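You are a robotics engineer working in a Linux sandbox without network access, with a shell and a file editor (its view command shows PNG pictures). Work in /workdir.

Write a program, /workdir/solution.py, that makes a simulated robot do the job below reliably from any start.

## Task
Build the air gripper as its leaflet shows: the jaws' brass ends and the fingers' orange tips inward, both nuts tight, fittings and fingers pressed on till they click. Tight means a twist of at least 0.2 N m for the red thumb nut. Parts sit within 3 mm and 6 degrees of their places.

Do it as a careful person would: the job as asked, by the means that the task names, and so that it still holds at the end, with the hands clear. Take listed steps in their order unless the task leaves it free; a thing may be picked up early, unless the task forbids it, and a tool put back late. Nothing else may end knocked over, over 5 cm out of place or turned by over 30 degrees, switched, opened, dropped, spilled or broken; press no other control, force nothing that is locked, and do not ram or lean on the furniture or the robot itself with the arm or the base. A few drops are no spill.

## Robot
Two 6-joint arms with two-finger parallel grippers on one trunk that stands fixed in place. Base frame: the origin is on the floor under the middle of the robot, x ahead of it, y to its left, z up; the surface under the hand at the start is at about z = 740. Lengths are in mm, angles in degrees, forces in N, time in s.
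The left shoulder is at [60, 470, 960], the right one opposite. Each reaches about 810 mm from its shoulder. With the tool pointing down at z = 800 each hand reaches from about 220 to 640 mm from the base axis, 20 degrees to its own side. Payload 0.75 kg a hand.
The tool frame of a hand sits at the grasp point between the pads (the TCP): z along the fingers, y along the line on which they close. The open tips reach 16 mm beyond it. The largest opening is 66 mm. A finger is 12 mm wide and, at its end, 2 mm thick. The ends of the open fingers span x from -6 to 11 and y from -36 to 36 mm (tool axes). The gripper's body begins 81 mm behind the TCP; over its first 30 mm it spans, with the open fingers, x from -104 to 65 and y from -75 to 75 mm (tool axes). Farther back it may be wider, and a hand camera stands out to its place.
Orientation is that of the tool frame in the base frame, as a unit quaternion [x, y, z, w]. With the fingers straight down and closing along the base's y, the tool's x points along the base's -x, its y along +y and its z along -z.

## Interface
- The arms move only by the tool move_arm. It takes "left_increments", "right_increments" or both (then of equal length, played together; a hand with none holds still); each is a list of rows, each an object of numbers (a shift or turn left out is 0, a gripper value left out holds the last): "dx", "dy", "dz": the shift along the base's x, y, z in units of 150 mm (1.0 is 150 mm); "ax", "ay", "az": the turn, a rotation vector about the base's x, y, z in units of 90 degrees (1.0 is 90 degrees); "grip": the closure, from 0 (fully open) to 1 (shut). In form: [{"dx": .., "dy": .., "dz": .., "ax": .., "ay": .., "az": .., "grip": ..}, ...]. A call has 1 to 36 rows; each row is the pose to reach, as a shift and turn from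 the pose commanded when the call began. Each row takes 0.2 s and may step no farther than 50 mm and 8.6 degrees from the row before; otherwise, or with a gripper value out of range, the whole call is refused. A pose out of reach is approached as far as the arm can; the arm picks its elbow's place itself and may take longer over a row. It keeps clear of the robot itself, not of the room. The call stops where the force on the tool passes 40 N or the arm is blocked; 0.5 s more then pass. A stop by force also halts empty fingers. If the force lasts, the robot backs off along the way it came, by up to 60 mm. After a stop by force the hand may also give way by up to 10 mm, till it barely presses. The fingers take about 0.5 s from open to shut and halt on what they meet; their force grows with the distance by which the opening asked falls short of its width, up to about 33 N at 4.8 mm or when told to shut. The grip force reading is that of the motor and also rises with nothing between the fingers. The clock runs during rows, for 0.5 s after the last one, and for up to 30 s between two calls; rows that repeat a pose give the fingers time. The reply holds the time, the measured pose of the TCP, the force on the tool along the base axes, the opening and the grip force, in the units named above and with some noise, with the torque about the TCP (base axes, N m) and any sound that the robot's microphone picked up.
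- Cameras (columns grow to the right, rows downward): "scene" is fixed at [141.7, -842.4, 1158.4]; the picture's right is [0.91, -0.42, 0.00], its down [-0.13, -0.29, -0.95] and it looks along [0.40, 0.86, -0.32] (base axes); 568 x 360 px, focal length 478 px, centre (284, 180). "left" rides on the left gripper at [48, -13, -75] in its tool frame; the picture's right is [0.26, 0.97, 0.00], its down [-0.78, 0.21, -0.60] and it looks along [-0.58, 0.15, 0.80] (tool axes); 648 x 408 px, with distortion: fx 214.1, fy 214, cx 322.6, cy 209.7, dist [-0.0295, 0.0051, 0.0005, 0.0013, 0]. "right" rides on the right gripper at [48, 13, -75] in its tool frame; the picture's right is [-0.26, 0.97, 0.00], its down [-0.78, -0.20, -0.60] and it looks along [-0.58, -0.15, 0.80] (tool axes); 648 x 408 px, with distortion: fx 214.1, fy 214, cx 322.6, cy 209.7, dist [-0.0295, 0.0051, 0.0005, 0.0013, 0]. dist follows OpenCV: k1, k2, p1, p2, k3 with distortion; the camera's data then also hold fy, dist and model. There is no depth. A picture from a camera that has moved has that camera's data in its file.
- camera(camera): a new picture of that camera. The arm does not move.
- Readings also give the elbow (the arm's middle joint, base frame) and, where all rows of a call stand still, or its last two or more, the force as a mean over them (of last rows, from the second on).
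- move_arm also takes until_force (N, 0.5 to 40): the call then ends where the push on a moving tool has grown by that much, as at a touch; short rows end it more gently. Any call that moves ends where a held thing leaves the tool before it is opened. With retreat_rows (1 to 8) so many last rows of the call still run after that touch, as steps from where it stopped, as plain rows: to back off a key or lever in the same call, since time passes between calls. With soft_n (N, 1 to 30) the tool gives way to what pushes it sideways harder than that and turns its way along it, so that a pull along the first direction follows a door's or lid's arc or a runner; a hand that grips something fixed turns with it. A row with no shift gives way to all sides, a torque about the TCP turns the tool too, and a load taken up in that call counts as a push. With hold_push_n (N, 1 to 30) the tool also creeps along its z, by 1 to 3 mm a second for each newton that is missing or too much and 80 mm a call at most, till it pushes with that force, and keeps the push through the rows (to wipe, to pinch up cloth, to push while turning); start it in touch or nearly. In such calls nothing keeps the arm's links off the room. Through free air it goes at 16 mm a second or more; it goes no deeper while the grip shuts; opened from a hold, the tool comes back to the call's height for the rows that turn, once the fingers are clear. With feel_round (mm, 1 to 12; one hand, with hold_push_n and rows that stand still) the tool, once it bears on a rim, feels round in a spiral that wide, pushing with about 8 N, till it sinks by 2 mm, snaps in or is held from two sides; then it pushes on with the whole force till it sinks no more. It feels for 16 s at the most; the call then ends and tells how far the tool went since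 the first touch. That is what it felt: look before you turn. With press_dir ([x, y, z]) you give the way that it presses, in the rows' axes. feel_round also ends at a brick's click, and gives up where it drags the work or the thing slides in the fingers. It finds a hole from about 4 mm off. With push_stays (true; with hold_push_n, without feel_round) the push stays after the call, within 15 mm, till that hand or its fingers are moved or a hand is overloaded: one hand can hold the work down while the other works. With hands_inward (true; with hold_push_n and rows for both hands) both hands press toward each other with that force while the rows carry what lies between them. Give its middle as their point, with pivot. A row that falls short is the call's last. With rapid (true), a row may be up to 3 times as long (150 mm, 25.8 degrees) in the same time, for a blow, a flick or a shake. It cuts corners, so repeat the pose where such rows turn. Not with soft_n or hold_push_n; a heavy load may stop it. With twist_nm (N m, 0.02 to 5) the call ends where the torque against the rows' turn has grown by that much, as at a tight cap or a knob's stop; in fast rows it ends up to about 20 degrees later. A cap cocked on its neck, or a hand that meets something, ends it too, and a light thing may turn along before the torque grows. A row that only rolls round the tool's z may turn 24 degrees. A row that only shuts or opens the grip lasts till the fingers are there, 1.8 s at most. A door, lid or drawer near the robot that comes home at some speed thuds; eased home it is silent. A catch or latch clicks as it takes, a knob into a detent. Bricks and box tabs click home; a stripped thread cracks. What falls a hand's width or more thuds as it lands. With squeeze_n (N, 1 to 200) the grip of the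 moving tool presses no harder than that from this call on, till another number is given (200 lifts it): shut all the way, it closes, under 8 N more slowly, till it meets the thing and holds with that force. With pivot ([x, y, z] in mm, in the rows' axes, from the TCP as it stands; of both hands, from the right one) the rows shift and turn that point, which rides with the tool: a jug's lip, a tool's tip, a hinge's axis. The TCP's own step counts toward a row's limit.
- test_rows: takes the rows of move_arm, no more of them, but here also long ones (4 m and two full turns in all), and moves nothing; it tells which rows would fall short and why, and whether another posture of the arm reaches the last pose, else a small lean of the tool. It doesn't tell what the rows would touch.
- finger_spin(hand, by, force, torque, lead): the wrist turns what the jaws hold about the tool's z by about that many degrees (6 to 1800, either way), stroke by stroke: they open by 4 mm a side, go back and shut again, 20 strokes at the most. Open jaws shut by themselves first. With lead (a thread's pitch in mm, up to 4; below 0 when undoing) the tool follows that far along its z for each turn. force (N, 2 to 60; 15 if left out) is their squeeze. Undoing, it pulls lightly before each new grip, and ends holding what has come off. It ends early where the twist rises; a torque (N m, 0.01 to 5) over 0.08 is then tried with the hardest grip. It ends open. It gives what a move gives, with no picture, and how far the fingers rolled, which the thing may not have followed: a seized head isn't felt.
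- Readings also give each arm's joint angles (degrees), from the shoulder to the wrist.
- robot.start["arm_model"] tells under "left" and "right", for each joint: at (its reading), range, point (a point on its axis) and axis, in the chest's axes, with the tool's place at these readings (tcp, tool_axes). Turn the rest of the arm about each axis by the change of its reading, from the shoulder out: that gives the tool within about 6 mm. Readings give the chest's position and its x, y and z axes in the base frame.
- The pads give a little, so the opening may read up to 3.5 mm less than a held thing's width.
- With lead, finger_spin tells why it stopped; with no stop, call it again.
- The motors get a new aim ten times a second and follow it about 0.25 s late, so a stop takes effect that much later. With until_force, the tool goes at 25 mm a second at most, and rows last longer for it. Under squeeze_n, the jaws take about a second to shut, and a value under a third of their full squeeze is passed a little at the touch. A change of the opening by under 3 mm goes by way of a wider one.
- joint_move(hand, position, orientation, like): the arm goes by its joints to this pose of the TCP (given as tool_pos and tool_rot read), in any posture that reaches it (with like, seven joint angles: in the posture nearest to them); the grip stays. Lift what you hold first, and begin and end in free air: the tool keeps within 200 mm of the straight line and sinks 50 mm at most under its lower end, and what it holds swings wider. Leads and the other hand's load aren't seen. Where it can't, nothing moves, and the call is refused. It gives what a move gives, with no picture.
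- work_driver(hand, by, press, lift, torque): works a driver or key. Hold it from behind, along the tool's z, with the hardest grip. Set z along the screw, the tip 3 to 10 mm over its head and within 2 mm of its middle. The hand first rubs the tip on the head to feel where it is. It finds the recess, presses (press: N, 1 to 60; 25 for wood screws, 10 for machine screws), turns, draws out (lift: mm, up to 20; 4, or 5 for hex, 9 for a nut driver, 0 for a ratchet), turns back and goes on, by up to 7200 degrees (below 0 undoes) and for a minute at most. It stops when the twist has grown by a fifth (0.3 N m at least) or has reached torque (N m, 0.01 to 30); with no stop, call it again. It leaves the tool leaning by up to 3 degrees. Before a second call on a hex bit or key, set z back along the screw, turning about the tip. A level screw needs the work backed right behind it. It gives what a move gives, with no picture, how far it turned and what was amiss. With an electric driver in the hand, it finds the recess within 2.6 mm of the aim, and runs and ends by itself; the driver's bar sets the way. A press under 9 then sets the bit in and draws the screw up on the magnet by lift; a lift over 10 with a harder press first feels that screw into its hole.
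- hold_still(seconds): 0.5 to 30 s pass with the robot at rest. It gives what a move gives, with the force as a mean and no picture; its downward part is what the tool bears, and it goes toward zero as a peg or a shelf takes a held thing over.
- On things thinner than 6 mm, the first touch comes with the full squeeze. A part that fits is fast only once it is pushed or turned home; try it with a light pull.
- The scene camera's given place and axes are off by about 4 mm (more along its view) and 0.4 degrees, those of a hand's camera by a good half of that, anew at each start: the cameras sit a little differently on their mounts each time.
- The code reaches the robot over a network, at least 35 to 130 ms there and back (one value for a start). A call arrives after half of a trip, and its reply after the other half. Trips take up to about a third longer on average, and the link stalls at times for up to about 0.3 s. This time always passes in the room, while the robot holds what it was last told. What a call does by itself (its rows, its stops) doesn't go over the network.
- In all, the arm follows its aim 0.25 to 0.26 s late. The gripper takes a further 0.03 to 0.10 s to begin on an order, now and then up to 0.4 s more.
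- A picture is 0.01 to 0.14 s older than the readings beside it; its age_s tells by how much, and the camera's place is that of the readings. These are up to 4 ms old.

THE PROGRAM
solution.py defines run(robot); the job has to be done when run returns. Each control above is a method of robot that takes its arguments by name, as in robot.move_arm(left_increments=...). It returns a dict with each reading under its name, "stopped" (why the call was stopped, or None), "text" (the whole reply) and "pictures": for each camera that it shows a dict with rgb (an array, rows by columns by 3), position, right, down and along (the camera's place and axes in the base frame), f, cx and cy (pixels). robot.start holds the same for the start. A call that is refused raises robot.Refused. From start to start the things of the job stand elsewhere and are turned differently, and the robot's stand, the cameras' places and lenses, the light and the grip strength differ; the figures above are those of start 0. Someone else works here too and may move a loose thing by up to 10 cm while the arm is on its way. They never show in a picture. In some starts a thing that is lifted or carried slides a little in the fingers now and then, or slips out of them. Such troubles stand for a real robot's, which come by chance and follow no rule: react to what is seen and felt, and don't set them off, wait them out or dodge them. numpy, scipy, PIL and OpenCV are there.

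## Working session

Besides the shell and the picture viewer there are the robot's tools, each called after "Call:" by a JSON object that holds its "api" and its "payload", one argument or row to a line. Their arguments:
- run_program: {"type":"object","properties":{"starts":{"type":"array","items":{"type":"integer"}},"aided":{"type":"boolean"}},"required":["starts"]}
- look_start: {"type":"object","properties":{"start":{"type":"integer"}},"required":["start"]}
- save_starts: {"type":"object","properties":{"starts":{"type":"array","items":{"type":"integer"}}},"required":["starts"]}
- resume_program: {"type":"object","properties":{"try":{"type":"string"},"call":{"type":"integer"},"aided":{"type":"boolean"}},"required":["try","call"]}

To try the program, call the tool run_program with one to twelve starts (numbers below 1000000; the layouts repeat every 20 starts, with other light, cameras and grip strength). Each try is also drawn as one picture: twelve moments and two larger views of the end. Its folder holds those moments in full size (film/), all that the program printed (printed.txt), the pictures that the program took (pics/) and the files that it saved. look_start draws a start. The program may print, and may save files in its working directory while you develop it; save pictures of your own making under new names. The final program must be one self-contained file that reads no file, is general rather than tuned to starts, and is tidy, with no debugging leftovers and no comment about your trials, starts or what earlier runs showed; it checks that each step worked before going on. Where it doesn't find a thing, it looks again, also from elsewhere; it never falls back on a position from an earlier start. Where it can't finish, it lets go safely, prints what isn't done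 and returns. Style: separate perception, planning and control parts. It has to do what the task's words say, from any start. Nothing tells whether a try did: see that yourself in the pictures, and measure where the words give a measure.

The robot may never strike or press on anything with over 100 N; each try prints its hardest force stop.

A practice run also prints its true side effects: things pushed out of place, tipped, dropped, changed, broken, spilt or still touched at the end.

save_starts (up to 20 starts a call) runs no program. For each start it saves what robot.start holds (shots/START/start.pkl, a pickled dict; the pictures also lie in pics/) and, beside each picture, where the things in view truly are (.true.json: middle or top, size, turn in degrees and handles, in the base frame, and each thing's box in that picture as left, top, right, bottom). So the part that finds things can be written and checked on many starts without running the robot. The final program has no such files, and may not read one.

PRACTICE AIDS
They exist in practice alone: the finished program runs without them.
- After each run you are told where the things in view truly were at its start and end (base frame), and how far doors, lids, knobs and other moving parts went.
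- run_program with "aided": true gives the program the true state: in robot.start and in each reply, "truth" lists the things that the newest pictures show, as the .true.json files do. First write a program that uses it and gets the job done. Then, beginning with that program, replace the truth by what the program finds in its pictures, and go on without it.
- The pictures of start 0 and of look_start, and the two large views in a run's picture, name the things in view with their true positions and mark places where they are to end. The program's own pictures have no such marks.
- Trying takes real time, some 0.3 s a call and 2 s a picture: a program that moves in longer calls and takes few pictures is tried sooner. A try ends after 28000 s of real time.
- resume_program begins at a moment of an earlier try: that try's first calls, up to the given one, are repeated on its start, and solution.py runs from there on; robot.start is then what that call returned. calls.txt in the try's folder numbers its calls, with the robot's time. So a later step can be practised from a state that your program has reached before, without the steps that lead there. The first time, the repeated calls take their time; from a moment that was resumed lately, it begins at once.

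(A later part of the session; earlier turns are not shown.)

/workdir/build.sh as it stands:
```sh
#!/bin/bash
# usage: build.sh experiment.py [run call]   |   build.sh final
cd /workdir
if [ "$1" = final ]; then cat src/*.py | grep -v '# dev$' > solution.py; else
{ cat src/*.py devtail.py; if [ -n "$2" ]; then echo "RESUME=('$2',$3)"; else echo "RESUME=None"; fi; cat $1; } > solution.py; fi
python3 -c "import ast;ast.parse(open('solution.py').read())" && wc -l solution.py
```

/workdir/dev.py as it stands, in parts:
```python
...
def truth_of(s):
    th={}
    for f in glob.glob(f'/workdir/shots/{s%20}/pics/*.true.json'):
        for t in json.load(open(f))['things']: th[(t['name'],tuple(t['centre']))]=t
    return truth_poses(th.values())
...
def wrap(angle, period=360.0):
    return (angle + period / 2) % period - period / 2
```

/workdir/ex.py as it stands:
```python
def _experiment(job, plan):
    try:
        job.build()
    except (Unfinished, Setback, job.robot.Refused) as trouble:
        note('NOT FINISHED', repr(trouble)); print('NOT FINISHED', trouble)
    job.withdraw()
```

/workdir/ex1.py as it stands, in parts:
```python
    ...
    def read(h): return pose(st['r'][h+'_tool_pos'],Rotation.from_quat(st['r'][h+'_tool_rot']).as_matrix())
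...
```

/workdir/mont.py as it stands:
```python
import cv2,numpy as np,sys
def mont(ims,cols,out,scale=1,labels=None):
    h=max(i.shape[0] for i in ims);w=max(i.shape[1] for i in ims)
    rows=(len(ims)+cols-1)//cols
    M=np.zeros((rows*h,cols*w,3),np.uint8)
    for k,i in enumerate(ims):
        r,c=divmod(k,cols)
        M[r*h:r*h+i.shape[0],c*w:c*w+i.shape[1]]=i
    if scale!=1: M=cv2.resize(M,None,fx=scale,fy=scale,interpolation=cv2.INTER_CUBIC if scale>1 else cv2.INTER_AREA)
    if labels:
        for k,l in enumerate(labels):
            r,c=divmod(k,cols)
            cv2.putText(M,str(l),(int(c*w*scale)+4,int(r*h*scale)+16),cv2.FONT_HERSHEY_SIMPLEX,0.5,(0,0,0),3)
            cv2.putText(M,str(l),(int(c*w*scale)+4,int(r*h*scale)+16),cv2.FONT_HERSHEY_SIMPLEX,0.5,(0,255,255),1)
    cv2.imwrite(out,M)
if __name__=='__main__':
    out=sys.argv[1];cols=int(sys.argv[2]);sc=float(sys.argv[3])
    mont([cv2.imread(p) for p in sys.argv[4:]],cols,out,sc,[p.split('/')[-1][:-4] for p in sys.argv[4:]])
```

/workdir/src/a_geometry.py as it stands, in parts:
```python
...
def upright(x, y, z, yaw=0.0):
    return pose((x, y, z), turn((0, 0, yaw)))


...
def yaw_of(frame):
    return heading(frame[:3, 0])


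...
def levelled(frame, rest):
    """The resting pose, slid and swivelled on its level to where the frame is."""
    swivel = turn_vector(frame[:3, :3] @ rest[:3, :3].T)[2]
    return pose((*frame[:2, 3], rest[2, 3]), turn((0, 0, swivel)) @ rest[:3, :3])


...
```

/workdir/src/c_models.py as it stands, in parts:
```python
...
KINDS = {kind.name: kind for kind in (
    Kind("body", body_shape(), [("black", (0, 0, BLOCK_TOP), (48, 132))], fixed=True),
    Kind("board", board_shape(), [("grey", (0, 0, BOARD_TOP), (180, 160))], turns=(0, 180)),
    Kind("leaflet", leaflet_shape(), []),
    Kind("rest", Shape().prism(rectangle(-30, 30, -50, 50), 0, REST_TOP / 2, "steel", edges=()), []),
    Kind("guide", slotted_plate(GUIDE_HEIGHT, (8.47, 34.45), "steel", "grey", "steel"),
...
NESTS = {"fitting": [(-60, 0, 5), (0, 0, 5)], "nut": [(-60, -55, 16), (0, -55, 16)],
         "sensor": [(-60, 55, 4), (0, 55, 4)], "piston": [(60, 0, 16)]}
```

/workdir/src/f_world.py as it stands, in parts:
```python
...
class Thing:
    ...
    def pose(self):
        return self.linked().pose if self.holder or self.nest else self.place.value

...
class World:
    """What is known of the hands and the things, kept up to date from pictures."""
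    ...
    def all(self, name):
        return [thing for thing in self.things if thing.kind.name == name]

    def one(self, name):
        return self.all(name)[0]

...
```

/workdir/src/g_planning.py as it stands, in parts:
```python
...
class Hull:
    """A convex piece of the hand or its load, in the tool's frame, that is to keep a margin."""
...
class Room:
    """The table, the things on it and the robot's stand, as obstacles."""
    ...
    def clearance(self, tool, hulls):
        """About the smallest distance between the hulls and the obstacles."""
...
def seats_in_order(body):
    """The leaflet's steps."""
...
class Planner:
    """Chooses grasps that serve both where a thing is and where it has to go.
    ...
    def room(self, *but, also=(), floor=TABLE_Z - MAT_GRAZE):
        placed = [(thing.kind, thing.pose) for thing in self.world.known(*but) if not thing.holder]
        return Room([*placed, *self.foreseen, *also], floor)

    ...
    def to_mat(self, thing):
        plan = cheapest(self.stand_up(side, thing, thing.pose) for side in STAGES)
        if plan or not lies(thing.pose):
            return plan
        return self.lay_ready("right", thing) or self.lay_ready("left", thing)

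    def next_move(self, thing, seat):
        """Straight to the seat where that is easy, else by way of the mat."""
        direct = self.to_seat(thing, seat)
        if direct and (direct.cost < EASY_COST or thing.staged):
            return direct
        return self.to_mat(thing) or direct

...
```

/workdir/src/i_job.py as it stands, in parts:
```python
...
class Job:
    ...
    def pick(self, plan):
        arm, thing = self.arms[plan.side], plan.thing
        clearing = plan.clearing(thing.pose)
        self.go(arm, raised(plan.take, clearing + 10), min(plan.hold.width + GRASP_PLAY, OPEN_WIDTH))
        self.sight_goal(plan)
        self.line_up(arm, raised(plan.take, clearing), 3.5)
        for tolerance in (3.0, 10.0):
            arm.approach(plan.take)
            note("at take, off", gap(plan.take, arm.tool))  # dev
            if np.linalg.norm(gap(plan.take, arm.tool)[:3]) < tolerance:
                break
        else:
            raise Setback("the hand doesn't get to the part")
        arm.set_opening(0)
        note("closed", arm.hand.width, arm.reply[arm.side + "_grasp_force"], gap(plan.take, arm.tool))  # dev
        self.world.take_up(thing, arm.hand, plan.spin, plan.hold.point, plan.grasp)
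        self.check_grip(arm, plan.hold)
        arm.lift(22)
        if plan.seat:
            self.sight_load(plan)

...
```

```bash
cd /workdir && sed -i 's/for tolerance in (3.0, 10.0):/for tolerance in (3.0, 4.0, 10.0):/' src/i_job.py && cat t4.py && cat > /tmp/t.py <<'E'
exec(open('/workdir/dev.py').read())
for s in range(20):
    T=truth_of(s)
    print(s,' '.join(f"{n}({P[0,3]:.0f},{P[1,3]:.0f},{wrap(yaw_of(P)):.0f})" for n,P in sorted(T,key=lambda t:t[0]) if n in('board','guide','cover','jaw','finger')))
E
python3 /tmp/t.py
```

```text
from dev import *
LEAF={0:(719,-88,0),1:(711,-75,-1),2:(724,-114,1),3:(708,-100,1),4:(715,-90,-1),5:(716,-127,1),6:(730,-103,-1),7:(730,-123,0),8:(723,-128,-2),9:(718,-128,-1),10:(726,-119,0),16:(661,-15,1),19:(676,11,-9)}
def world_of(s):
    st=pickle.load(open(f'shots/{s}/start.pkl','rb'));W=World(st);tr=truth_of(s);x,y,a=LEAF.get(s,(720,-110,0))
    for n,T in tr+[('body',upright(525,-120,740)),('leaflet',upright(x,y,740,a))]:
        t=[t for t in W.all(n) if not t.known][0];t.place.value=T;t.known=True
    return W
def lean_of(p): return f"{p.side[0]}{p.lean}{chr(42)*p.hold.skewed}/{p.cost:.0f}" if p else "NONE"
def slack_of(W,p): return W.hands[p.side].linkage.slack(p.take) if p else 0
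if __name__=='__main__':
  for s in map(int,sys.argv[1:]):
    W=world_of(s);P=Planner(W);out=[];t0=time.time();seats=seats_in_order(W.one('body'))
    for name,k in (('jaw',7),('finger',12)):
        for t in W.all(name):
            now=P.to_mat(t);L=Planner(W,seats[:k]);later=L.to_mat(t)
            out.append(f"{name[:3]}({t.pose[0,3]:.0f},{t.pose[1,3]:.0f}) {lean_of(now)} s{slack_of(W,now):.0f} | {lean_of(later)} s{slack_of(W,later):.0f};")
    print(s,' '.join(out),round(time.time()-t0))
0 board(479,100,23) cover(494,-328,9) finger(637,-281,5) finger(650,-363,175) guide(401,-202,12) jaw(615,-202,-174) jaw(563,-354,27)
1 board(427,114,-2) cover(535,-372,6) finger(677,-229,2) finger(743,-330,-176) guide(395,-315,34) jaw(624,-130,-177) jaw(605,-304,24)
2 board(437,67,33) cover(524,-309,5) finger(601,-264,-14) finger(553,-406,-171) guide(377,-335,-32) jaw(655,-167,-165) jaw(598,-385,-33)
3 board(416,119,-4) cover(538,-309,18) finger(658,-258,-6) finger(677,-326,-178) guide(378,-220,14) jaw(672,-149,-151) jaw(610,-239,14)
4 board(406,30,38) cover(543,-308,-9) finger(665,-163,-15) finger(616,-387,-153) guide(348,-252,24) jaw(613,-231,-179) jaw(618,-291,-22)
5 board(528,139,-20) cover(462,-316,0) finger(648,-213,-7) finger(676,-283,164) guide(349,-275,-20) jaw(586,-294,-174) jaw(606,-375,-32)
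6 cover(547,-340,-24) finger(678,-280,3) finger(650,-355,-178) guide(445,-294,10) jaw(669,-206,-159) jaw(631,-267,-10)
7 board(451,120,21) cover(508,-317,25) finger(655,-156,13) finger(684,-253,174) guide(383,-273,5) jaw(619,-195,172) jaw(655,-207,-31)
8 board(394,90,-15) cover(462,-309,-18) finger(588,-276,-37) finger(686,-326,179) guide(358,-314,-9) jaw(574,-328,-141) jaw(541,-281,5)
9 board(509,109,-7) cover(508,-365,12) finger(620,-137,11) finger(571,-262,-175) guide(367,-245,15) jaw(682,-167,-164) jaw(591,-342,10)
10 board(415,66,-1) cover(524,-325,-24) finger(695,-230,-1) finger(653,-317,-148) guide(402,-219,12) jaw(608,-252,-167) jaw(604,-343,6)
11 board(510,144,30) cover(449,-331,-16) finger(620,-307,10) finger(554,-267,161) guide(329,-251,12) jaw(636,-223,-170) jaw(538,-359,32)
12 board(529,71,-8) cover(507,-358,-1) finger(640,-307,8) finger(624,-403,-176) guide(366,-236,19) jaw(568,-297,-169) jaw(623,-356,29)
13 board(433,79,15) cover(535,-352,-2) finger(630,-193,-3) finger(647,-252,-153) guide(387,-245,-13) jaw(609,-260,176) jaw(620,-370,-9)
14 board(461,119,27) cover(545,-309,-23) finger(666,-286,7) finger(633,-365,176) guide(333,-233,-32) jaw(658,-186,158) jaw(620,-308,-15)
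15 board(425,118,2) cover(526,-351,-3) finger(628,-181,-1) finger(586,-407,175) guide(424,-345,6) jaw(607,-255,-137) jaw(636,-374,39)
16 board(515,114,-16) cover(524,-306,-10) finger(640,-282,1) finger(619,-393,-167) guide(416,-199,7) jaw(628,-129,152) jaw(636,-340,30)
17 board(464,122,16) cover(565,-341,0) finger(667,-280,-24) finger(691,-359,-176) guide(442,-372,-5) jaw(647,-209,-144) jaw(632,-354,24)
18 board(434,63,17) cover(538,-348,13) finger(634,-223,-29) finger(695,-305,163) guide(413,-309,-29) jaw(629,-278,-174) jaw(623,-362,24)
19 board(433,119,-23) cover(492,-370,2) finger(571,-286,9) finger(578,-370,-165) guide(317,-199,42) jaw(532,-240,170) jaw(747,-270,-12)
```

```bash
cd /workdir && cat > t33.py <<'E'
"""random layouts, ideal execution of the planner"""
from dev import *
import traceback
LEAF=[(719,-88,0),(711,-75,-1),(724,-114,1),(708,-100,1),(716,-127,1),(730,-103,-1),(723,-128,-2),(661,-15,1),(676,11,-9)]
TR=[truth_of(s) for s in range(20)]
def layout(seed):
    rng=np.random.default_rng(seed);x,y,a=LEAF[rng.integers(len(LEAF))]
    placed=[('body',upright(525,-120,740)),('leaflet',upright(x,y,740,a))]
    def free(n,T):
        k=KINDS[n];room=Room([(KINDS[m],P) for m,P in placed],0)
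        return room.clearance(T,[Hull(k.corners)])>14
    for n in ('board','cover','guide','jaw','jaw','finger','finger'):
        for _ in range(500):
            c=[P for m,P in TR[rng.integers(20)] if m==n]
            if not c: continue
            P=c[rng.integers(len(c))]
            T=upright(*(P[:2,3]+rng.uniform(-18,18,2)),P[2,3],yaw_of(P)+rng.uniform(-12,12))
            if free(n,T): break
        placed.append((n,T))
    return placed
def world(seed):
    st=pickle.load(open(f'shots/{seed%20}/start.pkl','rb'));W=World(st);L=layout(seed)
    B=dict(L)['board'];C=dict(L)['cover']
    L+=[(n,B@pose(p)) for n in NESTS for p in NESTS[n]]+[('rest',levelled(C,upright(0,0,740)))]
    for n,T in L:
        t=[t for t in W.all(n) if not t.known][0];t.place.value=T;t.known=True
    return W
def do(plan,out):
    t=plan.thing;out.append(f"{t.kind.name[:3]}:{plan.side[0]}{plan.lean}{'*'*plan.hold.skewed}/{plan.cost:.0f}"+('S' if plan.seat else ''))
    t.place.value=plan.seat.pose@plan.goal if plan.seat else plan.goal
    if plan.seat: t.seat,plan.seat.part=plan.seat,t
    else: t.staged=True
def simulate(seed):
    W=world(seed);P=Planner(W);seats=seats_in_order(W.one('body'));out=[]
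    for name in ('jaw','finger'):
        last=max(i for i,s in enumerate(seats) if s.name==name)
        for t in W.all(name):
            now,later=P.to_mat(t),Planner(W,seats[:last]).to_mat(t)
            if now and (not later or later.cost>now.cost+3): do(now,out)
    for seat in seats:
        for _ in range(4):
            spare=[t for t in W.all(seat.name) if not t.seat]
            plans=list(filter(None,(P.next_move(t,seat) for t in spare)))
            if not plans: return 'FAIL '+seat.name+str([(t.pose[:2,3].round().tolist(),round(yaw_of(t.pose))) for t in spare]),out
            do(min(plans,key=lambda p:(not p.seat,p.cost)),out)
            if seat.part: break
        else: return 'LOOP '+seat.name,out
    return 'ok',out
if __name__=='__main__':
    for seed in range(int(sys.argv[1]),int(sys.argv[2])):
        t0=time.time()
        try: r,out=simulate(seed)
        except Exception: r,out=traceback.format_exc(),[]
        print(seed,r,round(time.time()-t0),' '.join(o for o in out if int(o.split('/')[1].rstrip('S'))>45),flush=True)
E
timeout 100 python3 t33.py 0 3
```

```text
0 ok 17 jaw:r-35/58 fin:r35/54
1 ok 12 
2 ok 15 
```

```bash
cd /workdir && (OMP_NUM_THREADS=1 nohup python3 t33.py 3 150 > /tmp/rl.txt 2>&1 &) ; ./build.sh ex.py
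```

```text
2328 solution.py
```

Call:
{"api": "run_program", "payload": {
  "starts": [204,215,216,219,203,205,211,212,214,217,218,220]
}}

```text
start 204: the program ran to its end; ended at 703 s after 330 calls; force stops 0; side effects: none; picture: runs/021_start204/film.png
truly, at the start (base frame, mm): gripper piston middle [453.0, 67.0, 773.0], turned 128.0 degrees; jaw guide middle [348.0, -252.0, 748.0], turned -66.0 degrees; blue cover plate middle [543.0, -308.0, 754.0], turned -99.0 degrees; sliding jaw middle [613.0, -234.0, 755.0], turned 91.0 degrees; yellow sensor middle [324.0, 36.0, 766.0], turned 128.0 degrees; sliding jaw middle [619.0, -288.0, 755.0], turned -112.0 degrees; yellow sensor middle [372.0, 73.0, 766.0], turned 128.0 degrees; gripper finger middle [666.0, -157.0, 766.0], turned -105.0 degrees; air fitting middle [358.0, -7.0, 761.0], turned 128.0 degrees; red thumb nut middle [392.0, -50.0, 769.0], turned 128.0 degrees; gripper finger middle [619.0, -392.0, 766.0], turned 117.0 degrees; air fitting middle [406.0, 30.0, 761.0], turned 128.0 degrees; red thumb nut middle [439.0, -13.0, 769.0], turned 128.0 degrees; plate rest middle [543.0, -308.0, 746.0], turned -99.0 degrees; kit board middle [406.0, 30.0, 752.0], turned -52.0 degrees; steel shaft middle [480.0, -531.0, 760.0], turned -90.0 degrees
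truly, at the end (base frame, mm): jaw guide middle [525.0, -120.0, 806.0], turned -90.0 degrees; blue cover plate middle [544.0, -306.0, 754.0], turned -96.0 degrees; sliding jaw middle [526.0, -101.0, 817.0], turned 90.0 degrees; gripper finger middle [658.0, -156.0, 766.0], turned -105.0 degrees; red thumb nut middle [391.0, -52.0, 769.0], turned 128.0 degrees; gripper finger middle [619.0, -392.0, 766.0], turned 117.0 degrees; red thumb nut middle [438.0, -15.0, 769.0], turned 128.0 degrees; plate rest middle [544.0, -307.0, 746.0], turned -99.0 degrees; steel shaft middle [480.0, -531.0, 760.0], turned -90.0 degrees; steel shaft middle [480.0, -563.0, 760.0], turned -90.0 degrees; steel shaft middle [480.0, -595.0, 760.0], turned -90.0 degrees; shaft cradle middle [480.0, -595.0, 749.0], turned -90.0 degrees; kit board middle [404.0, 29.0, 752.0], turned -52.0 degrees; steel shaft middle [480.0, -627.0, 760.0], turned -90.0 degrees; locating dowel middle [592.0, -537.0, 761.0], turned -90.0 degrees; steel shaft middle [480.0, -659.0, 760.0], turned -90.0 degrees
Trying again: the fingers don't hold the part.
Starting over with the finger: the fingers don't hold the part.
Trying again: the fitting catches on its way in.
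Trying again: the sensor catches on its way in.
Trying again: the sensor catches on its way in.
Trying again: the sensor catches on its way in.
Trying again: stopped in row 9 (right hand): the held thing left the tool; the commanded pose is now the measured one.
Starting over with the cover: the fingers don't hold the part.
NOT FINISHED no cover was found within reach

start 215: the program ran to its end; ended at 1032 s after 535 calls; force stops 0; side effects: none; picture: runs/021_start215/film.png
truly, at the start (base frame, mm): gripper piston middle [485.0, 120.0, 773.0], turned 92.0 degrees; jaw guide middle [424.0, -345.0, 748.0], turned -84.0 degrees; blue cover plate middle [526.0, -351.0, 754.0], turned -93.0 degrees; sliding jaw middle [609.0, -257.0, 755.0], turned 133.0 degrees; yellow sensor middle [363.0, 171.0, 766.0], turned 92.0 degrees; sliding jaw middle [634.0, -371.0, 755.0], turned -51.0 degrees; yellow sensor middle [423.0, 173.0, 766.0], turned 92.0 degrees; gripper finger middle [629.0, -174.0, 766.0], turned -91.0 degrees; air fitting middle [365.0, 116.0, 761.0], turned 92.0 degrees; red thumb nut middle [366.0, 61.0, 769.0], turned 92.0 degrees; gripper finger middle [586.0, -413.0, 766.0], turned 85.0 degrees; air fitting middle [425.0, 118.0, 761.0], turned 92.0 degrees; red thumb nut middle [426.0, 63.0, 769.0], turned 92.0 degrees; kit board middle [425.0, 118.0, 752.0], turned -88.0 degrees; plate rest middle [526.0, -351.0, 746.0], turned -93.0 degrees
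truly, at the end (base frame, mm): gripper piston middle [525.0, -120.0, 796.0], turned 43.0 degrees; jaw guide middle [525.0, -120.0, 806.0], turned -90.0 degrees; blue cover plate middle [525.0, -120.0, 816.0], turned -90.0 degrees; yellow sensor middle [525.0, -38.0, 788.0], turned 105.0 degrees; sliding jaw middle [525.0, -141.0, 817.0], turned -90.0 degrees; yellow sensor middle [525.0, -202.0, 788.0], turned 90.0 degrees; gripper finger middle [525.0, -138.0, 846.0], turned -91.0 degrees; air fitting middle [482.0, -95.0, 787.0], turned 62.0 degrees; red thumb nut middle [525.0, -174.0, 832.0], turned 27.0 degrees; gripper finger middle [525.0, -104.0, 846.0], turned 90.0 degrees; air fitting middle [482.0, -145.0, 787.0], turned 30.0 degrees; red thumb nut middle [525.0, -66.0, 832.0], turned 46.0 degrees; plate rest middle [525.0, -350.0, 746.0], turned -93.0 degrees; steel shaft middle [480.0, -531.0, 760.0], turned -90.0 degrees; kit board middle [424.0, 117.0, 752.0], turned -88.0 degrees; steel shaft middle [480.0, -563.0, 760.0], turned -90.0 degrees
Trying again: the fitting catches on its way in.
Trying again: the jaw catches on its way in.

start 216: the program ran to its end; ended at 767 s after 501 calls; force stops 0; side effects: none; picture: runs/021_start216/film.png
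truly, at the start (base frame, mm): gripper piston middle [572.0, 97.0, 773.0], turned 74.0 degrees; jaw guide middle [416.0, -199.0, 748.0], turned -83.0 degrees; blue cover plate middle [524.0, -306.0, 754.0], turned -100.0 degrees; sliding jaw middle [627.0, -132.0, 755.0], turned 62.0 degrees; yellow sensor middle [473.0, 184.0, 766.0], turned 74.0 degrees; sliding jaw middle [634.0, -337.0, 755.0], turned -60.0 degrees; yellow sensor middle [530.0, 167.0, 766.0], turned 74.0 degrees; gripper finger middle [640.0, -276.0, 766.0], turned -89.0 degrees; air fitting middle [457.0, 131.0, 761.0], turned 74.0 degrees; red thumb nut middle [442.0, 79.0, 769.0], turned 74.0 degrees; gripper finger middle [620.0, -399.0, 766.0], turned 103.0 degrees; air fitting middle [515.0, 114.0, 761.0], turned 74.0 degrees; red thumb nut middle [499.0, 62.0, 769.0], turned 74.0 degrees; kit board middle [515.0, 114.0, 752.0], turned -106.0 degrees; plate rest middle [524.0, -306.0, 746.0], turned -100.0 degrees; gripper leaflet middle [758.0, -14.0, 873.0], turned -89.0 degrees
truly, at the end (base frame, mm): gripper piston middle [572.0, 97.0, 773.0], turned 74.0 degrees; jaw guide middle [416.0, -199.0, 748.0], turned -83.0 degrees; blue cover plate middle [524.0, -306.0, 754.0], turned -100.0 degrees; sliding jaw middle [326.0, -238.0, 755.0], turned -150.0 degrees; yellow sensor middle [473.0, 184.0, 766.0], turned 74.0 degrees; sliding jaw middle [634.0, -337.0, 755.0], turned -60.0 degrees; yellow sensor middle [530.0, 167.0, 766.0], turned 74.0 degrees; gripper finger middle [640.0, -276.0, 766.0], turned -89.0 degrees; air fitting middle [355.0, -318.0, 756.0], turned 35.0 degrees; red thumb nut middle [442.0, 78.0, 769.0], turned 74.0 degrees; gripper finger middle [620.0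, -399.0, 766.0], turned 103.0 degrees; air fitting middle [515.0, 114.0, 761.0], turned 74.0 degrees; red thumb nut middle [499.0, 61.0, 769.0], turned 74.0 degrees; plate rest middle [524.0, -306.0, 746.0], turned -100.0 degrees; steel shaft middle [480.0, -531.0, 760.0], turned -90.0 degrees; steel shaft middle [480.0, -563.0, 760.0], turned -90.0 degrees
Trying again: the fitting doesn't click.
Trying again: the fitting doesn't click.
Trying again: the fitting doesn't click.
Trying again: the fitting doesn't click.
Trying again: the fitting doesn't click.
Trying again: the fitting doesn't click.
Trying again: the fitting doesn't click.
Trying again: the fitting doesn't click.
Trying again: the fitting doesn't click.
Trying again: the fitting doesn't click.
Trying again: the fitting doesn't click.
Trying again: the fitting doesn't click.
Trying again: the fitting doesn't click.
Trying again: the fitting catches on its way in.
Trying again: the fitting doesn't click.
Trying again: the fitting doesn't click.
Trying again: the fitting doesn't click.
Trying again: the fitting doesn't click.
Trying again: the fitting doesn't click.
Trying again: the fitting doesn't click.
Trying again: the fitting doesn't click.
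Trying again: the fitting doesn't click.
Trying again: the fitting doesn't click.
Trying again: the fitting doesn't click.
Trying again: the fitting doesn't click.
Trying again: the fitting doesn't click.
Trying again: the fitting doesn't click.
NOT FINISHED the fitting doesn't go to its place

start 219: the program ran to its end; ended at 353 s after 191 calls; force stops 0; side effects: none; picture: runs/021_start219/film.png
truly, at the start (base frame, mm): gripper piston middle [488.0, 95.0, 773.0], turned 67.0 degrees; jaw guide middle [317.0, -199.0, 748.0], turned -48.0 degrees; blue cover plate middle [492.0, -370.0, 754.0], turned -88.0 degrees; sliding jaw middle [531.0, -243.0, 755.0], turned 80.0 degrees; yellow sensor middle [399.0, 193.0, 766.0], turned 67.0 degrees; sliding jaw middle [748.0, -267.0, 755.0], turned -102.0 degrees; yellow sensor middle [454.0, 169.0, 766.0], turned 67.0 degrees; gripper finger middle [570.0, -280.0, 766.0], turned -81.0 degrees; air fitting middle [377.0, 143.0, 761.0], turned 67.0 degrees; red thumb nut middle [356.0, 92.0, 769.0], turned 67.0 degrees; gripper finger middle [579.0, -376.0, 766.0], turned 105.0 degrees; air fitting middle [433.0, 119.0, 761.0], turned 67.0 degrees; red thumb nut middle [411.0, 68.0, 769.0], turned 67.0 degrees; kit board middle [433.0, 119.0, 752.0], turned -113.0 degrees; plate rest middle [492.0, -370.0, 746.0], turned -88.0 degrees
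truly, at the end (base frame, mm): gripper piston middle [525.0, -120.0, 795.0], turned 16.0 degrees; jaw guide middle [317.0, -199.0, 748.0], turned -48.0 degrees; blue cover plate middle [492.0, -370.0, 754.0], turned -88.0 degrees; sliding jaw middle [531.0, -243.0, 755.0], turned 80.0 degrees; yellow sensor middle [525.0, -38.0, 788.0], turned 61.0 degrees; sliding jaw middle [748.0, -267.0, 755.0], turned -102.0 degrees; yellow sensor middle [525.0, -202.0, 788.0], turned 59.0 degrees; gripper finger middle [570.0, -280.0, 766.0], turned -81.0 degrees; air fitting middle [482.0, -145.0, 787.0], turned 1.0 degrees; red thumb nut middle [355.0, 92.0, 769.0], turned 67.0 degrees; gripper finger middle [579.0, -376.0, 766.0], turned 105.0 degrees; air fitting middle [482.0, -95.0, 787.0], turned 0.0 degrees; red thumb nut middle [410.0, 69.0, 769.0], turned 67.0 degrees; plate rest middle [492.0, -370.0, 746.0], turned -88.0 degrees; kit board middle [431.0, 120.0, 752.0], turned -113.0 degrees; steel shaft middle [480.0, -595.0, 760.0], turned -90.0 degrees
Trying again: the fitting catches on its way in.
NOT FINISHED no guide was found within reach

start 203: the program ran to its end; ended at 662 s after 255 calls; force stops 0; side effects: none; picture: runs/021_start203/film.png
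truly, at the start (base frame, mm): gripper piston middle [476.0, 114.0, 773.0], turned 86.0 degrees; jaw guide middle [378.0, -220.0, 748.0], turned -76.0 degrees; blue cover plate middle [538.0, -309.0, 754.0], turned -72.0 degrees; sliding jaw middle [673.0, -152.0, 755.0], turned 119.0 degrees; yellow sensor middle [361.0, 178.0, 766.0], turned 86.0 degrees; sliding jaw middle [609.0, -236.0, 755.0], turned -76.0 degrees; yellow sensor middle [421.0, 174.0, 766.0], turned 86.0 degrees; gripper finger middle [659.0, -252.0, 766.0], turned -96.0 degrees; air fitting middle [356.0, 123.0, 761.0], turned 86.0 degrees; red thumb nut middle [352.0, 69.0, 769.0], turned 86.0 degrees; gripper finger middle [677.0, -332.0, 766.0], turned 92.0 degrees; air fitting middle [416.0, 119.0, 761.0], turned 86.0 degrees; red thumb nut middle [412.0, 64.0, 769.0], turned 86.0 degrees; kit board middle [416.0, 119.0, 752.0], turned -94.0 degrees; plate rest middle [538.0, -309.0, 746.0], turned -72.0 degrees
truly, at the end (base frame, mm): gripper piston middle [525.0, -121.0, 795.0], turned 34.0 degrees; jaw guide middle [524.0, -120.0, 806.0], turned -90.0 degrees; blue cover plate middle [538.0, -309.0, 754.0], turned -72.0 degrees; sliding jaw middle [629.0, -107.0, 748.0], turned -132.0 degrees; yellow sensor middle [525.0, -38.0, 788.0], turned 90.0 degrees; sliding jaw middle [525.0, -101.0, 817.0], turned 90.0 degrees; gripper finger middle [659.0, -252.0, 766.0], turned -96.0 degrees; air fitting middle [482.0, -95.0, 787.0], turned 51.0 degrees; red thumb nut middle [353.0, 68.0, 769.0], turned 86.0 degrees; gripper finger middle [677.0, -332.0, 766.0], turned 92.0 degrees; air fitting middle [482.0, -145.0, 787.0], turned 30.0 degrees; red thumb nut middle [412.0, 64.0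, 769.0], turned 86.0 degrees; plate rest middle [538.0, -309.0, 746.0], turned -72.0 degrees; steel shaft middle [480.0, -531.0, 760.0], turned -90.0 degrees; kit board middle [417.0, 118.0, 752.0], turned -94.0 degrees; steel shaft middle [480.0, -563.0, 760.0], turned -90.0 degrees
Trying again: stopped in row 9 (right hand): the held thing left the tool; the commanded pose is now the measured one.
Starting over with the jaw: the fingers don't hold the part.
Trying again: stopped in row 9 (right hand): the held thing left the tool; the commanded pose is now the measured one.
Starting over with the piston: the fingers don't hold the part.
Trying again: the piston catches on its way in.
NOT FINISHED no jaw was found within reach

start 205: the program ran to its end; ended at 1211 s after 602 calls; force stops 0; side effects: none; picture: runs/021_start205/film.png
truly, at the start (base frame, mm): gripper piston middle [584.0, 118.0, 773.0], turned 70.0 degrees; jaw guide middle [349.0, -275.0, 748.0], turned -110.0 degrees; blue cover plate middle [462.0, -316.0, 754.0], turned -90.0 degrees; sliding jaw middle [586.0, -297.0, 755.0], turned 96.0 degrees; yellow sensor middle [491.0, 211.0, 766.0], turned 70.0 degrees; sliding jaw middle [608.0, -372.0, 755.0], turned -122.0 degrees; yellow sensor middle [547.0, 191.0, 766.0], turned 70.0 degrees; gripper finger middle [649.0, -207.0, 766.0], turned -97.0 degrees; air fitting middle [472.0, 160.0, 761.0], turned 70.0 degrees; red thumb nut middle [453.0, 108.0, 769.0], turned 70.0 degrees; gripper finger middle [674.0, -288.0, 766.0], turned 74.0 degrees; air fitting middle [528.0, 139.0, 761.0], turned 70.0 degrees; red thumb nut middle [509.0, 87.0, 769.0], turned 70.0 degrees; kit board middle [528.0, 139.0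, 752.0], turned -110.0 degrees; plate rest middle [462.0, -316.0, 746.0], turned -90.0 degrees
truly, at the end (base frame, mm): jaw guide middle [524.0, -120.0, 806.0], turned -90.0 degrees; blue cover plate middle [524.0, -120.0, 816.0], turned -90.0 degrees; yellow sensor middle [525.0, -202.0, 788.0], turned 62.0 degrees; gripper finger middle [525.0, -139.0, 846.0], turned -91.0 degrees; air fitting middle [482.0, -145.0, 787.0], turned 2.0 degrees; red thumb nut middle [525.0, -66.0, 832.0], turned 23.0 degrees; gripper finger middle [525.0, -104.0, 846.0], turned 90.0 degrees; air fitting middle [482.0, -95.0, 787.0], turned 0.0 degrees; red thumb nut middle [525.0, -174.0, 832.0], turned -1.0 degrees; plate rest middle [461.0, -316.0, 746.0], turned -90.0 degrees; steel shaft middle [480.0, -531.0, 760.0], turned -90.0 degrees; steel shaft middle [480.0, -563.0, 760.0], turned -90.0 degrees; steel shaft middle [480.0, -595.0, 760.0], turned -90.0 degrees; shaft cradle middle [480.0, -595.0, 749.0], turned -90.0 degrees; kit board middle [526.0, 140.0, 752.0], turned -110.0 degrees; steel shaft middle [480.0, -627.0, 760.0], turned -90.0 degrees
Starting over with the piston: the piston isn't where it was.

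start 211: the program ran to its end; ended at 1080 s after 551 calls; force stops 0; side effects: none; picture: runs/021_start211/film.png
truly, at the start (base frame, mm): gripper piston middle [562.0, 173.0, 773.0], turned 120.0 degrees; jaw guide middle [329.0, -251.0, 748.0], turned -78.0 degrees; blue cover plate middle [449.0, -331.0, 754.0], turned -106.0 degrees; sliding jaw middle [637.0, -227.0, 755.0], turned 100.0 degrees; yellow sensor middle [431.0, 162.0, 766.0], turned 120.0 degrees; sliding jaw middle [536.0, -356.0, 755.0], turned -58.0 degrees; yellow sensor middle [483.0, 191.0, 766.0], turned 120.0 degrees; gripper finger middle [619.0, -301.0, 766.0], turned -80.0 degrees; air fitting middle [458.0, 114.0, 761.0], turned 120.0 degrees; red thumb nut middle [485.0, 66.0, 769.0], turned 120.0 degrees; gripper finger middle [552.0, -272.0, 766.0], turned 71.0 degrees; air fitting middle [510.0, 143.0, 761.0], turned 120.0 degrees; red thumb nut middle [537.0, 95.0, 769.0], turned 120.0 degrees; kit board middle [510.0, 143.0, 752.0], turned -60.0 degrees; plate rest middle [449.0, -331.0, 746.0], turned -106.0 degrees
truly, at the end (base frame, mm): jaw guide middle [525.0, -120.0, 806.0], turned -90.0 degrees; blue cover plate middle [525.0, -120.0, 816.0], turned -90.0 degrees; yellow sensor middle [525.0, -202.0, 788.0], turned 120.0 degrees; gripper finger middle [524.0, -136.0, 846.0], turned -90.0 degrees; air fitting middle [482.0, -95.0, 787.0], turned 61.0 degrees; red thumb nut middle [525.0, -174.0, 832.0], turned 42.0 degrees; gripper finger middle [525.0, -104.0, 846.0], turned 90.0 degrees; air fitting middle [482.0, -145.0, 787.0], turned 46.0 degrees; red thumb nut middle [525.0, -66.0, 832.0], turned 45.0 degrees; plate rest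 middle [449.0, -331.0, 746.0], turned -106.0 degrees; steel shaft middle [480.0, -531.0, 760.0], turned -90.0 degrees; steel shaft middle [480.0, -563.0, 760.0], turned -90.0 degrees; kit board middle [508.0, 145.0, 752.0], turned -60.0 degrees; steel shaft middle [480.0, -595.0, 760.0], turned -90.0 degrees; shaft cradle middle [480.0, -595.0, 749.0], turned -90.0 degrees; steel shaft middle [480.0, -627.0, 760.0], turned -90.0 degrees

start 212: the program ran to its end; ended at 1174 s after 561 calls; force stops 0; side effects: none; picture: runs/021_start212/film.png
truly, at the start (base frame, mm): gripper piston middle [588.0, 63.0, 773.0], turned 82.0 degrees; jaw guide middle [366.0, -236.0, 748.0], turned -71.0 degrees; blue cover plate middle [507.0, -358.0, 754.0], turned -91.0 degrees; sliding jaw middle [569.0, -300.0, 755.0], turned 101.0 degrees; yellow sensor middle [477.0, 134.0, 766.0], turned 82.0 degrees; sliding jaw middle [622.0, -353.0, 755.0], turned -61.0 degrees; yellow sensor middle [536.0, 126.0, 766.0], turned 82.0 degrees; gripper finger middle [639.0, -301.0, 766.0], turned -82.0 degrees; air fitting middle [469.0, 79.0, 761.0], turned 82.0 degrees; red thumb nut middle [462.0, 25.0, 769.0], turned 82.0 degrees; gripper finger middle [624.0, -409.0, 766.0], turned 94.0 degrees; air fitting middle [529.0, 71.0, 761.0], turned 82.0 degrees; red thumb nut middle [521.0, 17.0, 769.0], turned 82.0 degrees; plate rest middle [507.0, -358.0, 746.0], turned -91.0 degrees; kit board middle [529.0, 71.0, 752.0], turned -98.0 degrees; steel shaft middle [480.0, -531.0, 760.0], turned -90.0 degrees
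truly, at the end (base frame, mm): jaw guide middle [524.0, -120.0, 806.0], turned -90.0 degrees; blue cover plate middle [525.0, -120.0, 816.0], turned -90.0 degrees; yellow sensor middle [525.0, -38.0, 788.0], turned 76.0 degrees; yellow sensor middle [525.0, -202.0, 788.0], turned 75.0 degrees; gripper finger middle [524.0, -138.0, 846.0], turned -90.0 degrees; air fitting middle [482.0, -95.0, 787.0], turned 18.0 degrees; red thumb nut middle [525.0, -174.0, 832.0], turned 31.0 degrees; gripper finger middle [524.0, -104.0, 846.0], turned 90.0 degrees; air fitting middle [482.0, -145.0, 787.0], turned 15.0 degrees; red thumb nut middle [525.0, -66.0, 832.0], turned 10.0 degrees; plate rest middle [507.0, -358.0, 746.0], turned -91.0 degrees; steel shaft middle [480.0, -531.0, 760.0], turned -90.0 degrees; steel shaft middle [480.0, -563.0, 760.0], turned -90.0 degrees; steel shaft middle [480.0, -595.0, 760.0], turned -90.0 degrees; shaft cradle middle [480.0, -595.0, 749.0], turned -90.0 degrees; steel shaft middle [480.0, -627.0, 760.0], turned -90.0 degrees
Trying again: the piston catches on its way in.
Starting over with the guide: the guide isn't where it was.
Starting over with the guide: the guide isn't where it was.

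start 214: the program ran to its end; ended at 1147 s after 541 calls; force stops 0; side effects: none; picture: runs/021_start214/film.png
truly, at the start (base frame, mm): gripper piston middle [515.0, 146.0, 773.0], turned 117.0 degrees; jaw guide middle [333.0, -233.0, 748.0], turned -122.0 degrees; blue cover plate middle [545.0, -309.0, 754.0], turned -113.0 degrees; sliding jaw middle [657.0, -189.0, 755.0], turned 68.0 degrees; yellow sensor middle [383.0, 142.0, 766.0], turned 117.0 degrees; sliding jaw middle [621.0, -305.0, 755.0], turned -105.0 degrees; yellow sensor middle [436.0, 168.0, 766.0], turned 117.0 degrees; gripper finger middle [665.0, -280.0, 766.0], turned -83.0 degrees; air fitting middle [407.0, 92.0, 761.0], turned 117.0 degrees; red thumb nut middle [432.0, 43.0, 769.0], turned 117.0 degrees; gripper finger middle [633.0, -371.0, 766.0], turned 86.0 degrees; air fitting middle [461.0, 119.0, 761.0], turned 117.0 degrees; red thumb nut middle [486.0, 70.0, 769.0], turned 117.0 degrees; kit board middle [461.0, 119.0, 752.0], turned -63.0 degrees; steel shaft middle [480.0, -659.0, 760.0], turned -90.0 degrees; steel shaft middle [480.0, -627.0, 760.0], turned -90.0 degrees
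truly, at the end (base frame, mm): jaw guide middle [525.0, -120.0, 806.0], turned -90.0 degrees; blue cover plate middle [525.0, -120.0, 816.0], turned -90.0 degrees; yellow sensor middle [525.0, -38.0, 788.0], turned 120.0 degrees; yellow sensor middle [525.0, -202.0, 788.0], turned 106.0 degrees; gripper finger middle [524.0, -138.0, 846.0], turned -90.0 degrees; air fitting middle [482.0, -95.0, 787.0], turned 89.0 degrees; red thumb nut middle [525.0, -174.0, 832.0], turned 59.0 degrees; gripper finger middle [524.0, -104.0, 846.0], turned 89.0 degrees; air fitting middle [482.0, -145.0, 787.0], turned 61.0 degrees; red thumb nut middle [525.0, -66.0, 832.0], turned 56.0 degrees; plate rest middle [545.0, -309.0, 746.0], turned -113.0 degrees; steel shaft middle [480.0, -531.0, 760.0], turned -90.0 degrees; steel shaft middle [480.0, -563.0, 760.0], turned -90.0 degrees; kit board middle [460.0, 117.0, 752.0], turned -63.0 degrees; steel shaft middle [480.0, -595.0, 760.0], turned -90.0 degrees; shaft cradle middle [480.0, -595.0, 749.0], turned -90.0 degrees
Trying again: the sensor catches on its way in.
Starting over with the guide: the guide isn't where it was.
Starting over with the guide: the guide isn't where it was.

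start 217: the program ran to its end; ended at 1358 s after 629 calls; force stops 0; side effects: none; picture: runs/021_start217/film.png
truly, at the start (base frame, mm): gripper piston middle [522.0, 138.0, 773.0], turned 106.0 degrees; jaw guide middle [442.0, -372.0, 748.0], turned -95.0 degrees; blue cover plate middle [565.0, -341.0, 754.0], turned -90.0 degrees; sliding jaw middle [649.0, -211.0, 755.0], turned 126.0 degrees; yellow sensor middle [391.0, 158.0, 766.0], turned 106.0 degrees; sliding jaw middle [631.0, -351.0, 755.0], turned -66.0 degrees; yellow sensor middle [449.0, 175.0, 766.0], turned 106.0 degrees; gripper finger middle [669.0, -275.0, 766.0], turned -114.0 degrees; air fitting middle [407.0, 105.0, 761.0], turned 106.0 degrees; red thumb nut middle [422.0, 52.0, 769.0], turned 106.0 degrees; gripper finger middle [691.0, -365.0, 766.0], turned 94.0 degrees; air fitting middle [464.0, 122.0, 761.0], turned 106.0 degrees; red thumb nut middle [480.0, 69.0, 769.0], turned 106.0 degrees; kit board middle [464.0, 122.0, 752.0], turned -74.0 degrees; plate rest middle [565.0, -341.0, 746.0], turned -90.0 degrees
truly, at the end (base frame, mm): jaw guide middle [524.0, -120.0, 806.0], turned -90.0 degrees; blue cover plate middle [525.0, -120.0, 816.0], turned -90.0 degrees; yellow sensor middle [525.0, -202.0, 788.0], turned 105.0 degrees; gripper finger middle [524.0, -137.0, 846.0], turned -91.0 degrees; air fitting middle [482.0, -95.0, 787.0], turned 90.0 degrees; red thumb nut middle [525.0, -174.0, 832.0], turned 40.0 degrees; gripper finger middle [524.0, -104.0, 846.0], turned 90.0 degrees; air fitting middle [482.0, -145.0, 787.0], turned 44.0 degrees; red thumb nut middle [525.0, -66.0, 832.0], turned 64.0 degrees; plate rest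 middle [565.0, -341.0, 746.0], turned -90.0 degrees; steel shaft middle [480.0, -531.0, 760.0], turned -90.0 degrees; steel shaft middle [480.0, -563.0, 760.0], turned -90.0 degrees; kit board middle [461.0, 120.0, 752.0], turned -73.0 degrees; steel shaft middle [480.0, -595.0, 760.0], turned -90.0 degrees; shaft cradle middle [480.0, -595.0, 749.0], turned -90.0 degrees; locating dowel middle [592.0, -537.0, 761.0], turned -90.0 degrees
Starting over with the jaw: the jaw isn't where it was.
Starting over with the nut: the fingers don't hold the part.

start 218: the program ran to its end; ended at 1050 s after 531 calls; force stops 0; side effects: none; picture: runs/021_start218/film.png
truly, at the start (base frame, mm): gripper piston middle [491.0, 80.0, 773.0], turned 107.0 degrees; jaw guide middle [413.0, -309.0, 748.0], turned -119.0 degrees; blue cover plate middle [538.0, -348.0, 754.0], turned -77.0 degrees; sliding jaw middle [629.0, -281.0, 755.0], turned 96.0 degrees; yellow sensor middle [360.0, 98.0, 766.0], turned 107.0 degrees; sliding jaw middle [622.0, -359.0, 755.0], turned -66.0 degrees; yellow sensor middle [418.0, 115.0, 766.0], turned 107.0 degrees; gripper finger middle [637.0, -218.0, 766.0], turned -119.0 degrees; air fitting middle [376.0, 45.0, 761.0], turned 107.0 degrees; red thumb nut middle [392.0, -7.0, 769.0], turned 107.0 degrees; gripper finger middle [693.0, -310.0, 766.0], turned 73.0 degrees; air fitting middle [434.0, 63.0, 761.0], turned 107.0 degrees; red thumb nut middle [449.0, 10.0, 769.0], turned 107.0 degrees; steel shaft middle [480.0, -659.0, 760.0], turned -90.0 degrees; steel shaft middle [480.0, -627.0, 760.0], turned -90.0 degrees; steel shaft middle [480.0, -595.0, 760.0], turned -90.0 degrees
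truly, at the end (base frame, mm): gripper piston middle [525.0, -120.0, 795.0], turned 58.0 degrees; jaw guide middle [526.0, -120.0, 806.0], turned -90.0 degrees; blue cover plate middle [525.0, -120.0, 816.0], turned 90.0 degrees; yellow sensor middle [525.0, -38.0, 788.0], turned 123.0 degrees; sliding jaw middle [525.0, -141.0, 817.0], turned -90.0 degrees; yellow sensor middle [525.0, -202.0, 788.0], turned 105.0 degrees; gripper finger middle [525.0, -104.0, 846.0], turned 89.0 degrees; air fitting middle [482.0, -95.0, 787.0], turned 75.0 degrees; red thumb nut middle [525.0, -174.0, 832.0], turned 61.0 degrees; gripper finger middle [525.0, -138.0, 846.0], turned -90.0 degrees; air fitting middle [482.0, -145.0, 787.0], turned 75.0 degrees; red thumb nut middle [525.0, -66.0, 832.0], turned 69.0 degrees; plate rest middle [538.0, -348.0, 746.0], turned -77.0 degrees; steel shaft middle [480.0, -531.0, 760.0], turned -90.0 degrees; steel shaft middle [480.0, -563.0, 760.0], turned -90.0 degrees; kit board middle [433.0, 63.0, 752.0], turned -73.0 degrees
Trying again: the fitting catches on its way in.

start 220: the program ran to its end; ended at 1161 s after 584 calls; force stops 0; side effects: none; picture: runs/021_start220/film.png
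truly, at the start (base frame, mm): gripper piston middle [534.0, 123.0, 773.0], turned 113.0 degrees; jaw guide middle [401.0, -202.0, 748.0], turned -78.0 degrees; blue cover plate middle [494.0, -328.0, 754.0], turned -81.0 degrees; sliding jaw middle [615.0, -205.0, 755.0], turned 96.0 degrees; yellow sensor middle [402.0, 127.0, 766.0], turned 113.0 degrees; sliding jaw middle [562.0, -351.0, 755.0], turned -63.0 degrees; yellow sensor middle [458.0, 150.0, 766.0], turned 113.0 degrees; gripper finger middle [637.0, -275.0, 766.0], turned -85.0 degrees; air fitting middle [424.0, 76.0, 761.0], turned 113.0 degrees; red thumb nut middle [445.0, 26.0, 769.0], turned 113.0 degrees; gripper finger middle [650.0, -369.0, 766.0], turned 85.0 degrees; air fitting middle [479.0, 100.0, 761.0], turned 113.0 degrees; red thumb nut middle [500.0, 49.0, 769.0], turned 113.0 degrees; kit board middle [479.0, 100.0, 752.0], turned -67.0 degrees; plate rest middle [494.0, -328.0, 746.0], turned -81.0 degrees
truly, at the end (base frame, mm): gripper piston middle [525.0, -120.0, 795.0], turned 60.0 degrees; jaw guide middle [524.0, -120.0, 806.0], turned -90.0 degrees; blue cover plate middle [525.0, -121.0, 816.0], turned -90.0 degrees; sliding jaw middle [525.0, -99.0, 817.0], turned 89.0 degrees; yellow sensor middle [525.0, -38.0, 788.0], turned 108.0 degrees; gripper finger middle [525.0, -138.0, 846.0], turned -90.0 degrees; air fitting middle [482.0, -95.0, 787.0], turned 89.0 degrees; red thumb nut middle [525.0, -174.0, 832.0], turned 57.0 degrees; gripper finger middle [525.0, -102.0, 846.0], turned 89.0 degrees; air fitting middle [482.0, -145.0, 787.0], turned 45.0 degrees; red thumb nut middle [525.0, -66.0, 832.0], turned 79.0 degrees; plate rest middle [495.0, -328.0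, 746.0], turned -81.0 degrees; steel shaft middle [480.0, -531.0, 760.0], turned -90.0 degrees; steel shaft middle [480.0, -563.0, 760.0], turned -90.0 degrees; kit board middle [476.0, 101.0, 752.0], turned -67.0 degrees; steel shaft middle [480.0, -595.0, 760.0], turned -90.0 degrees
Trying again: stopped in row 8 (right hand): the held thing left the tool; the commanded pose is now the measured one.
Starting over with the guide: the fingers don't hold the part.
```

```bash
cd /workdir && wc -l src/*.py && cat /tmp/rl.txt | tail -30 && ls runs | tail -30
```

```text
   178 src/a_geometry.py
   134 src/b_shapes.py
   181 src/c_models.py
   248 src/d_vision.py
   135 src/e_filter.py
   369 src/f_world.py
   391 src/g_planning.py
   137 src/h_control.py
   448 src/i_job.py
  2221 total
97 ok 11 fin:r30/61
98 ok 18 
99 ok 12 
100 ok 10 
101 ok 15 fin:r30/48 jaw:r35/63
102 ok 16 jaw:r55/97
103 ok 17 jaw:r-35/61 fin:r-40/54
104 ok 12 jaw:r30/49
105 ok 16 jaw:r-35/59
106 ok 17 
107 ok 17 fin:r30/47
108 ok 16 fin:r30/48 jaw:r25/49
109 ok 16 
110 ok 13 fin:r35/55
111 ok 16 jaw:r-30/47
112 ok 13 
113 ok 16 
114 ok 15 jaw:r35*/99 fin:r30/46 fin:r35/52
115 ok 15 jaw:r35/56
116 ok 18 jaw:r40/71
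117 ok 14 
118 ok 16 jaw:r25/57
119 ok 11 
120 ok 16 fin:r35/56
121 ok 15 
122 ok 14 
123 ok 15 fin:r30/50
124 ok 17 fin:r-30/46
125 ok 17 
126 ok 18 jaw:r25/47
017_start24
018_start33
018_start39
018_start41
019_start44
019_start47
019_start49
019_start53
019_start55
019_start56
020_start201
020_start202
020_start206
020_start207
020_start208
020_start209
020_start210
020_start213
021_start203
021_start204
021_start205
021_start211
021_start212
021_start214
021_start215
021_start216
021_start217
021_start218
021_start219
021_start220
```

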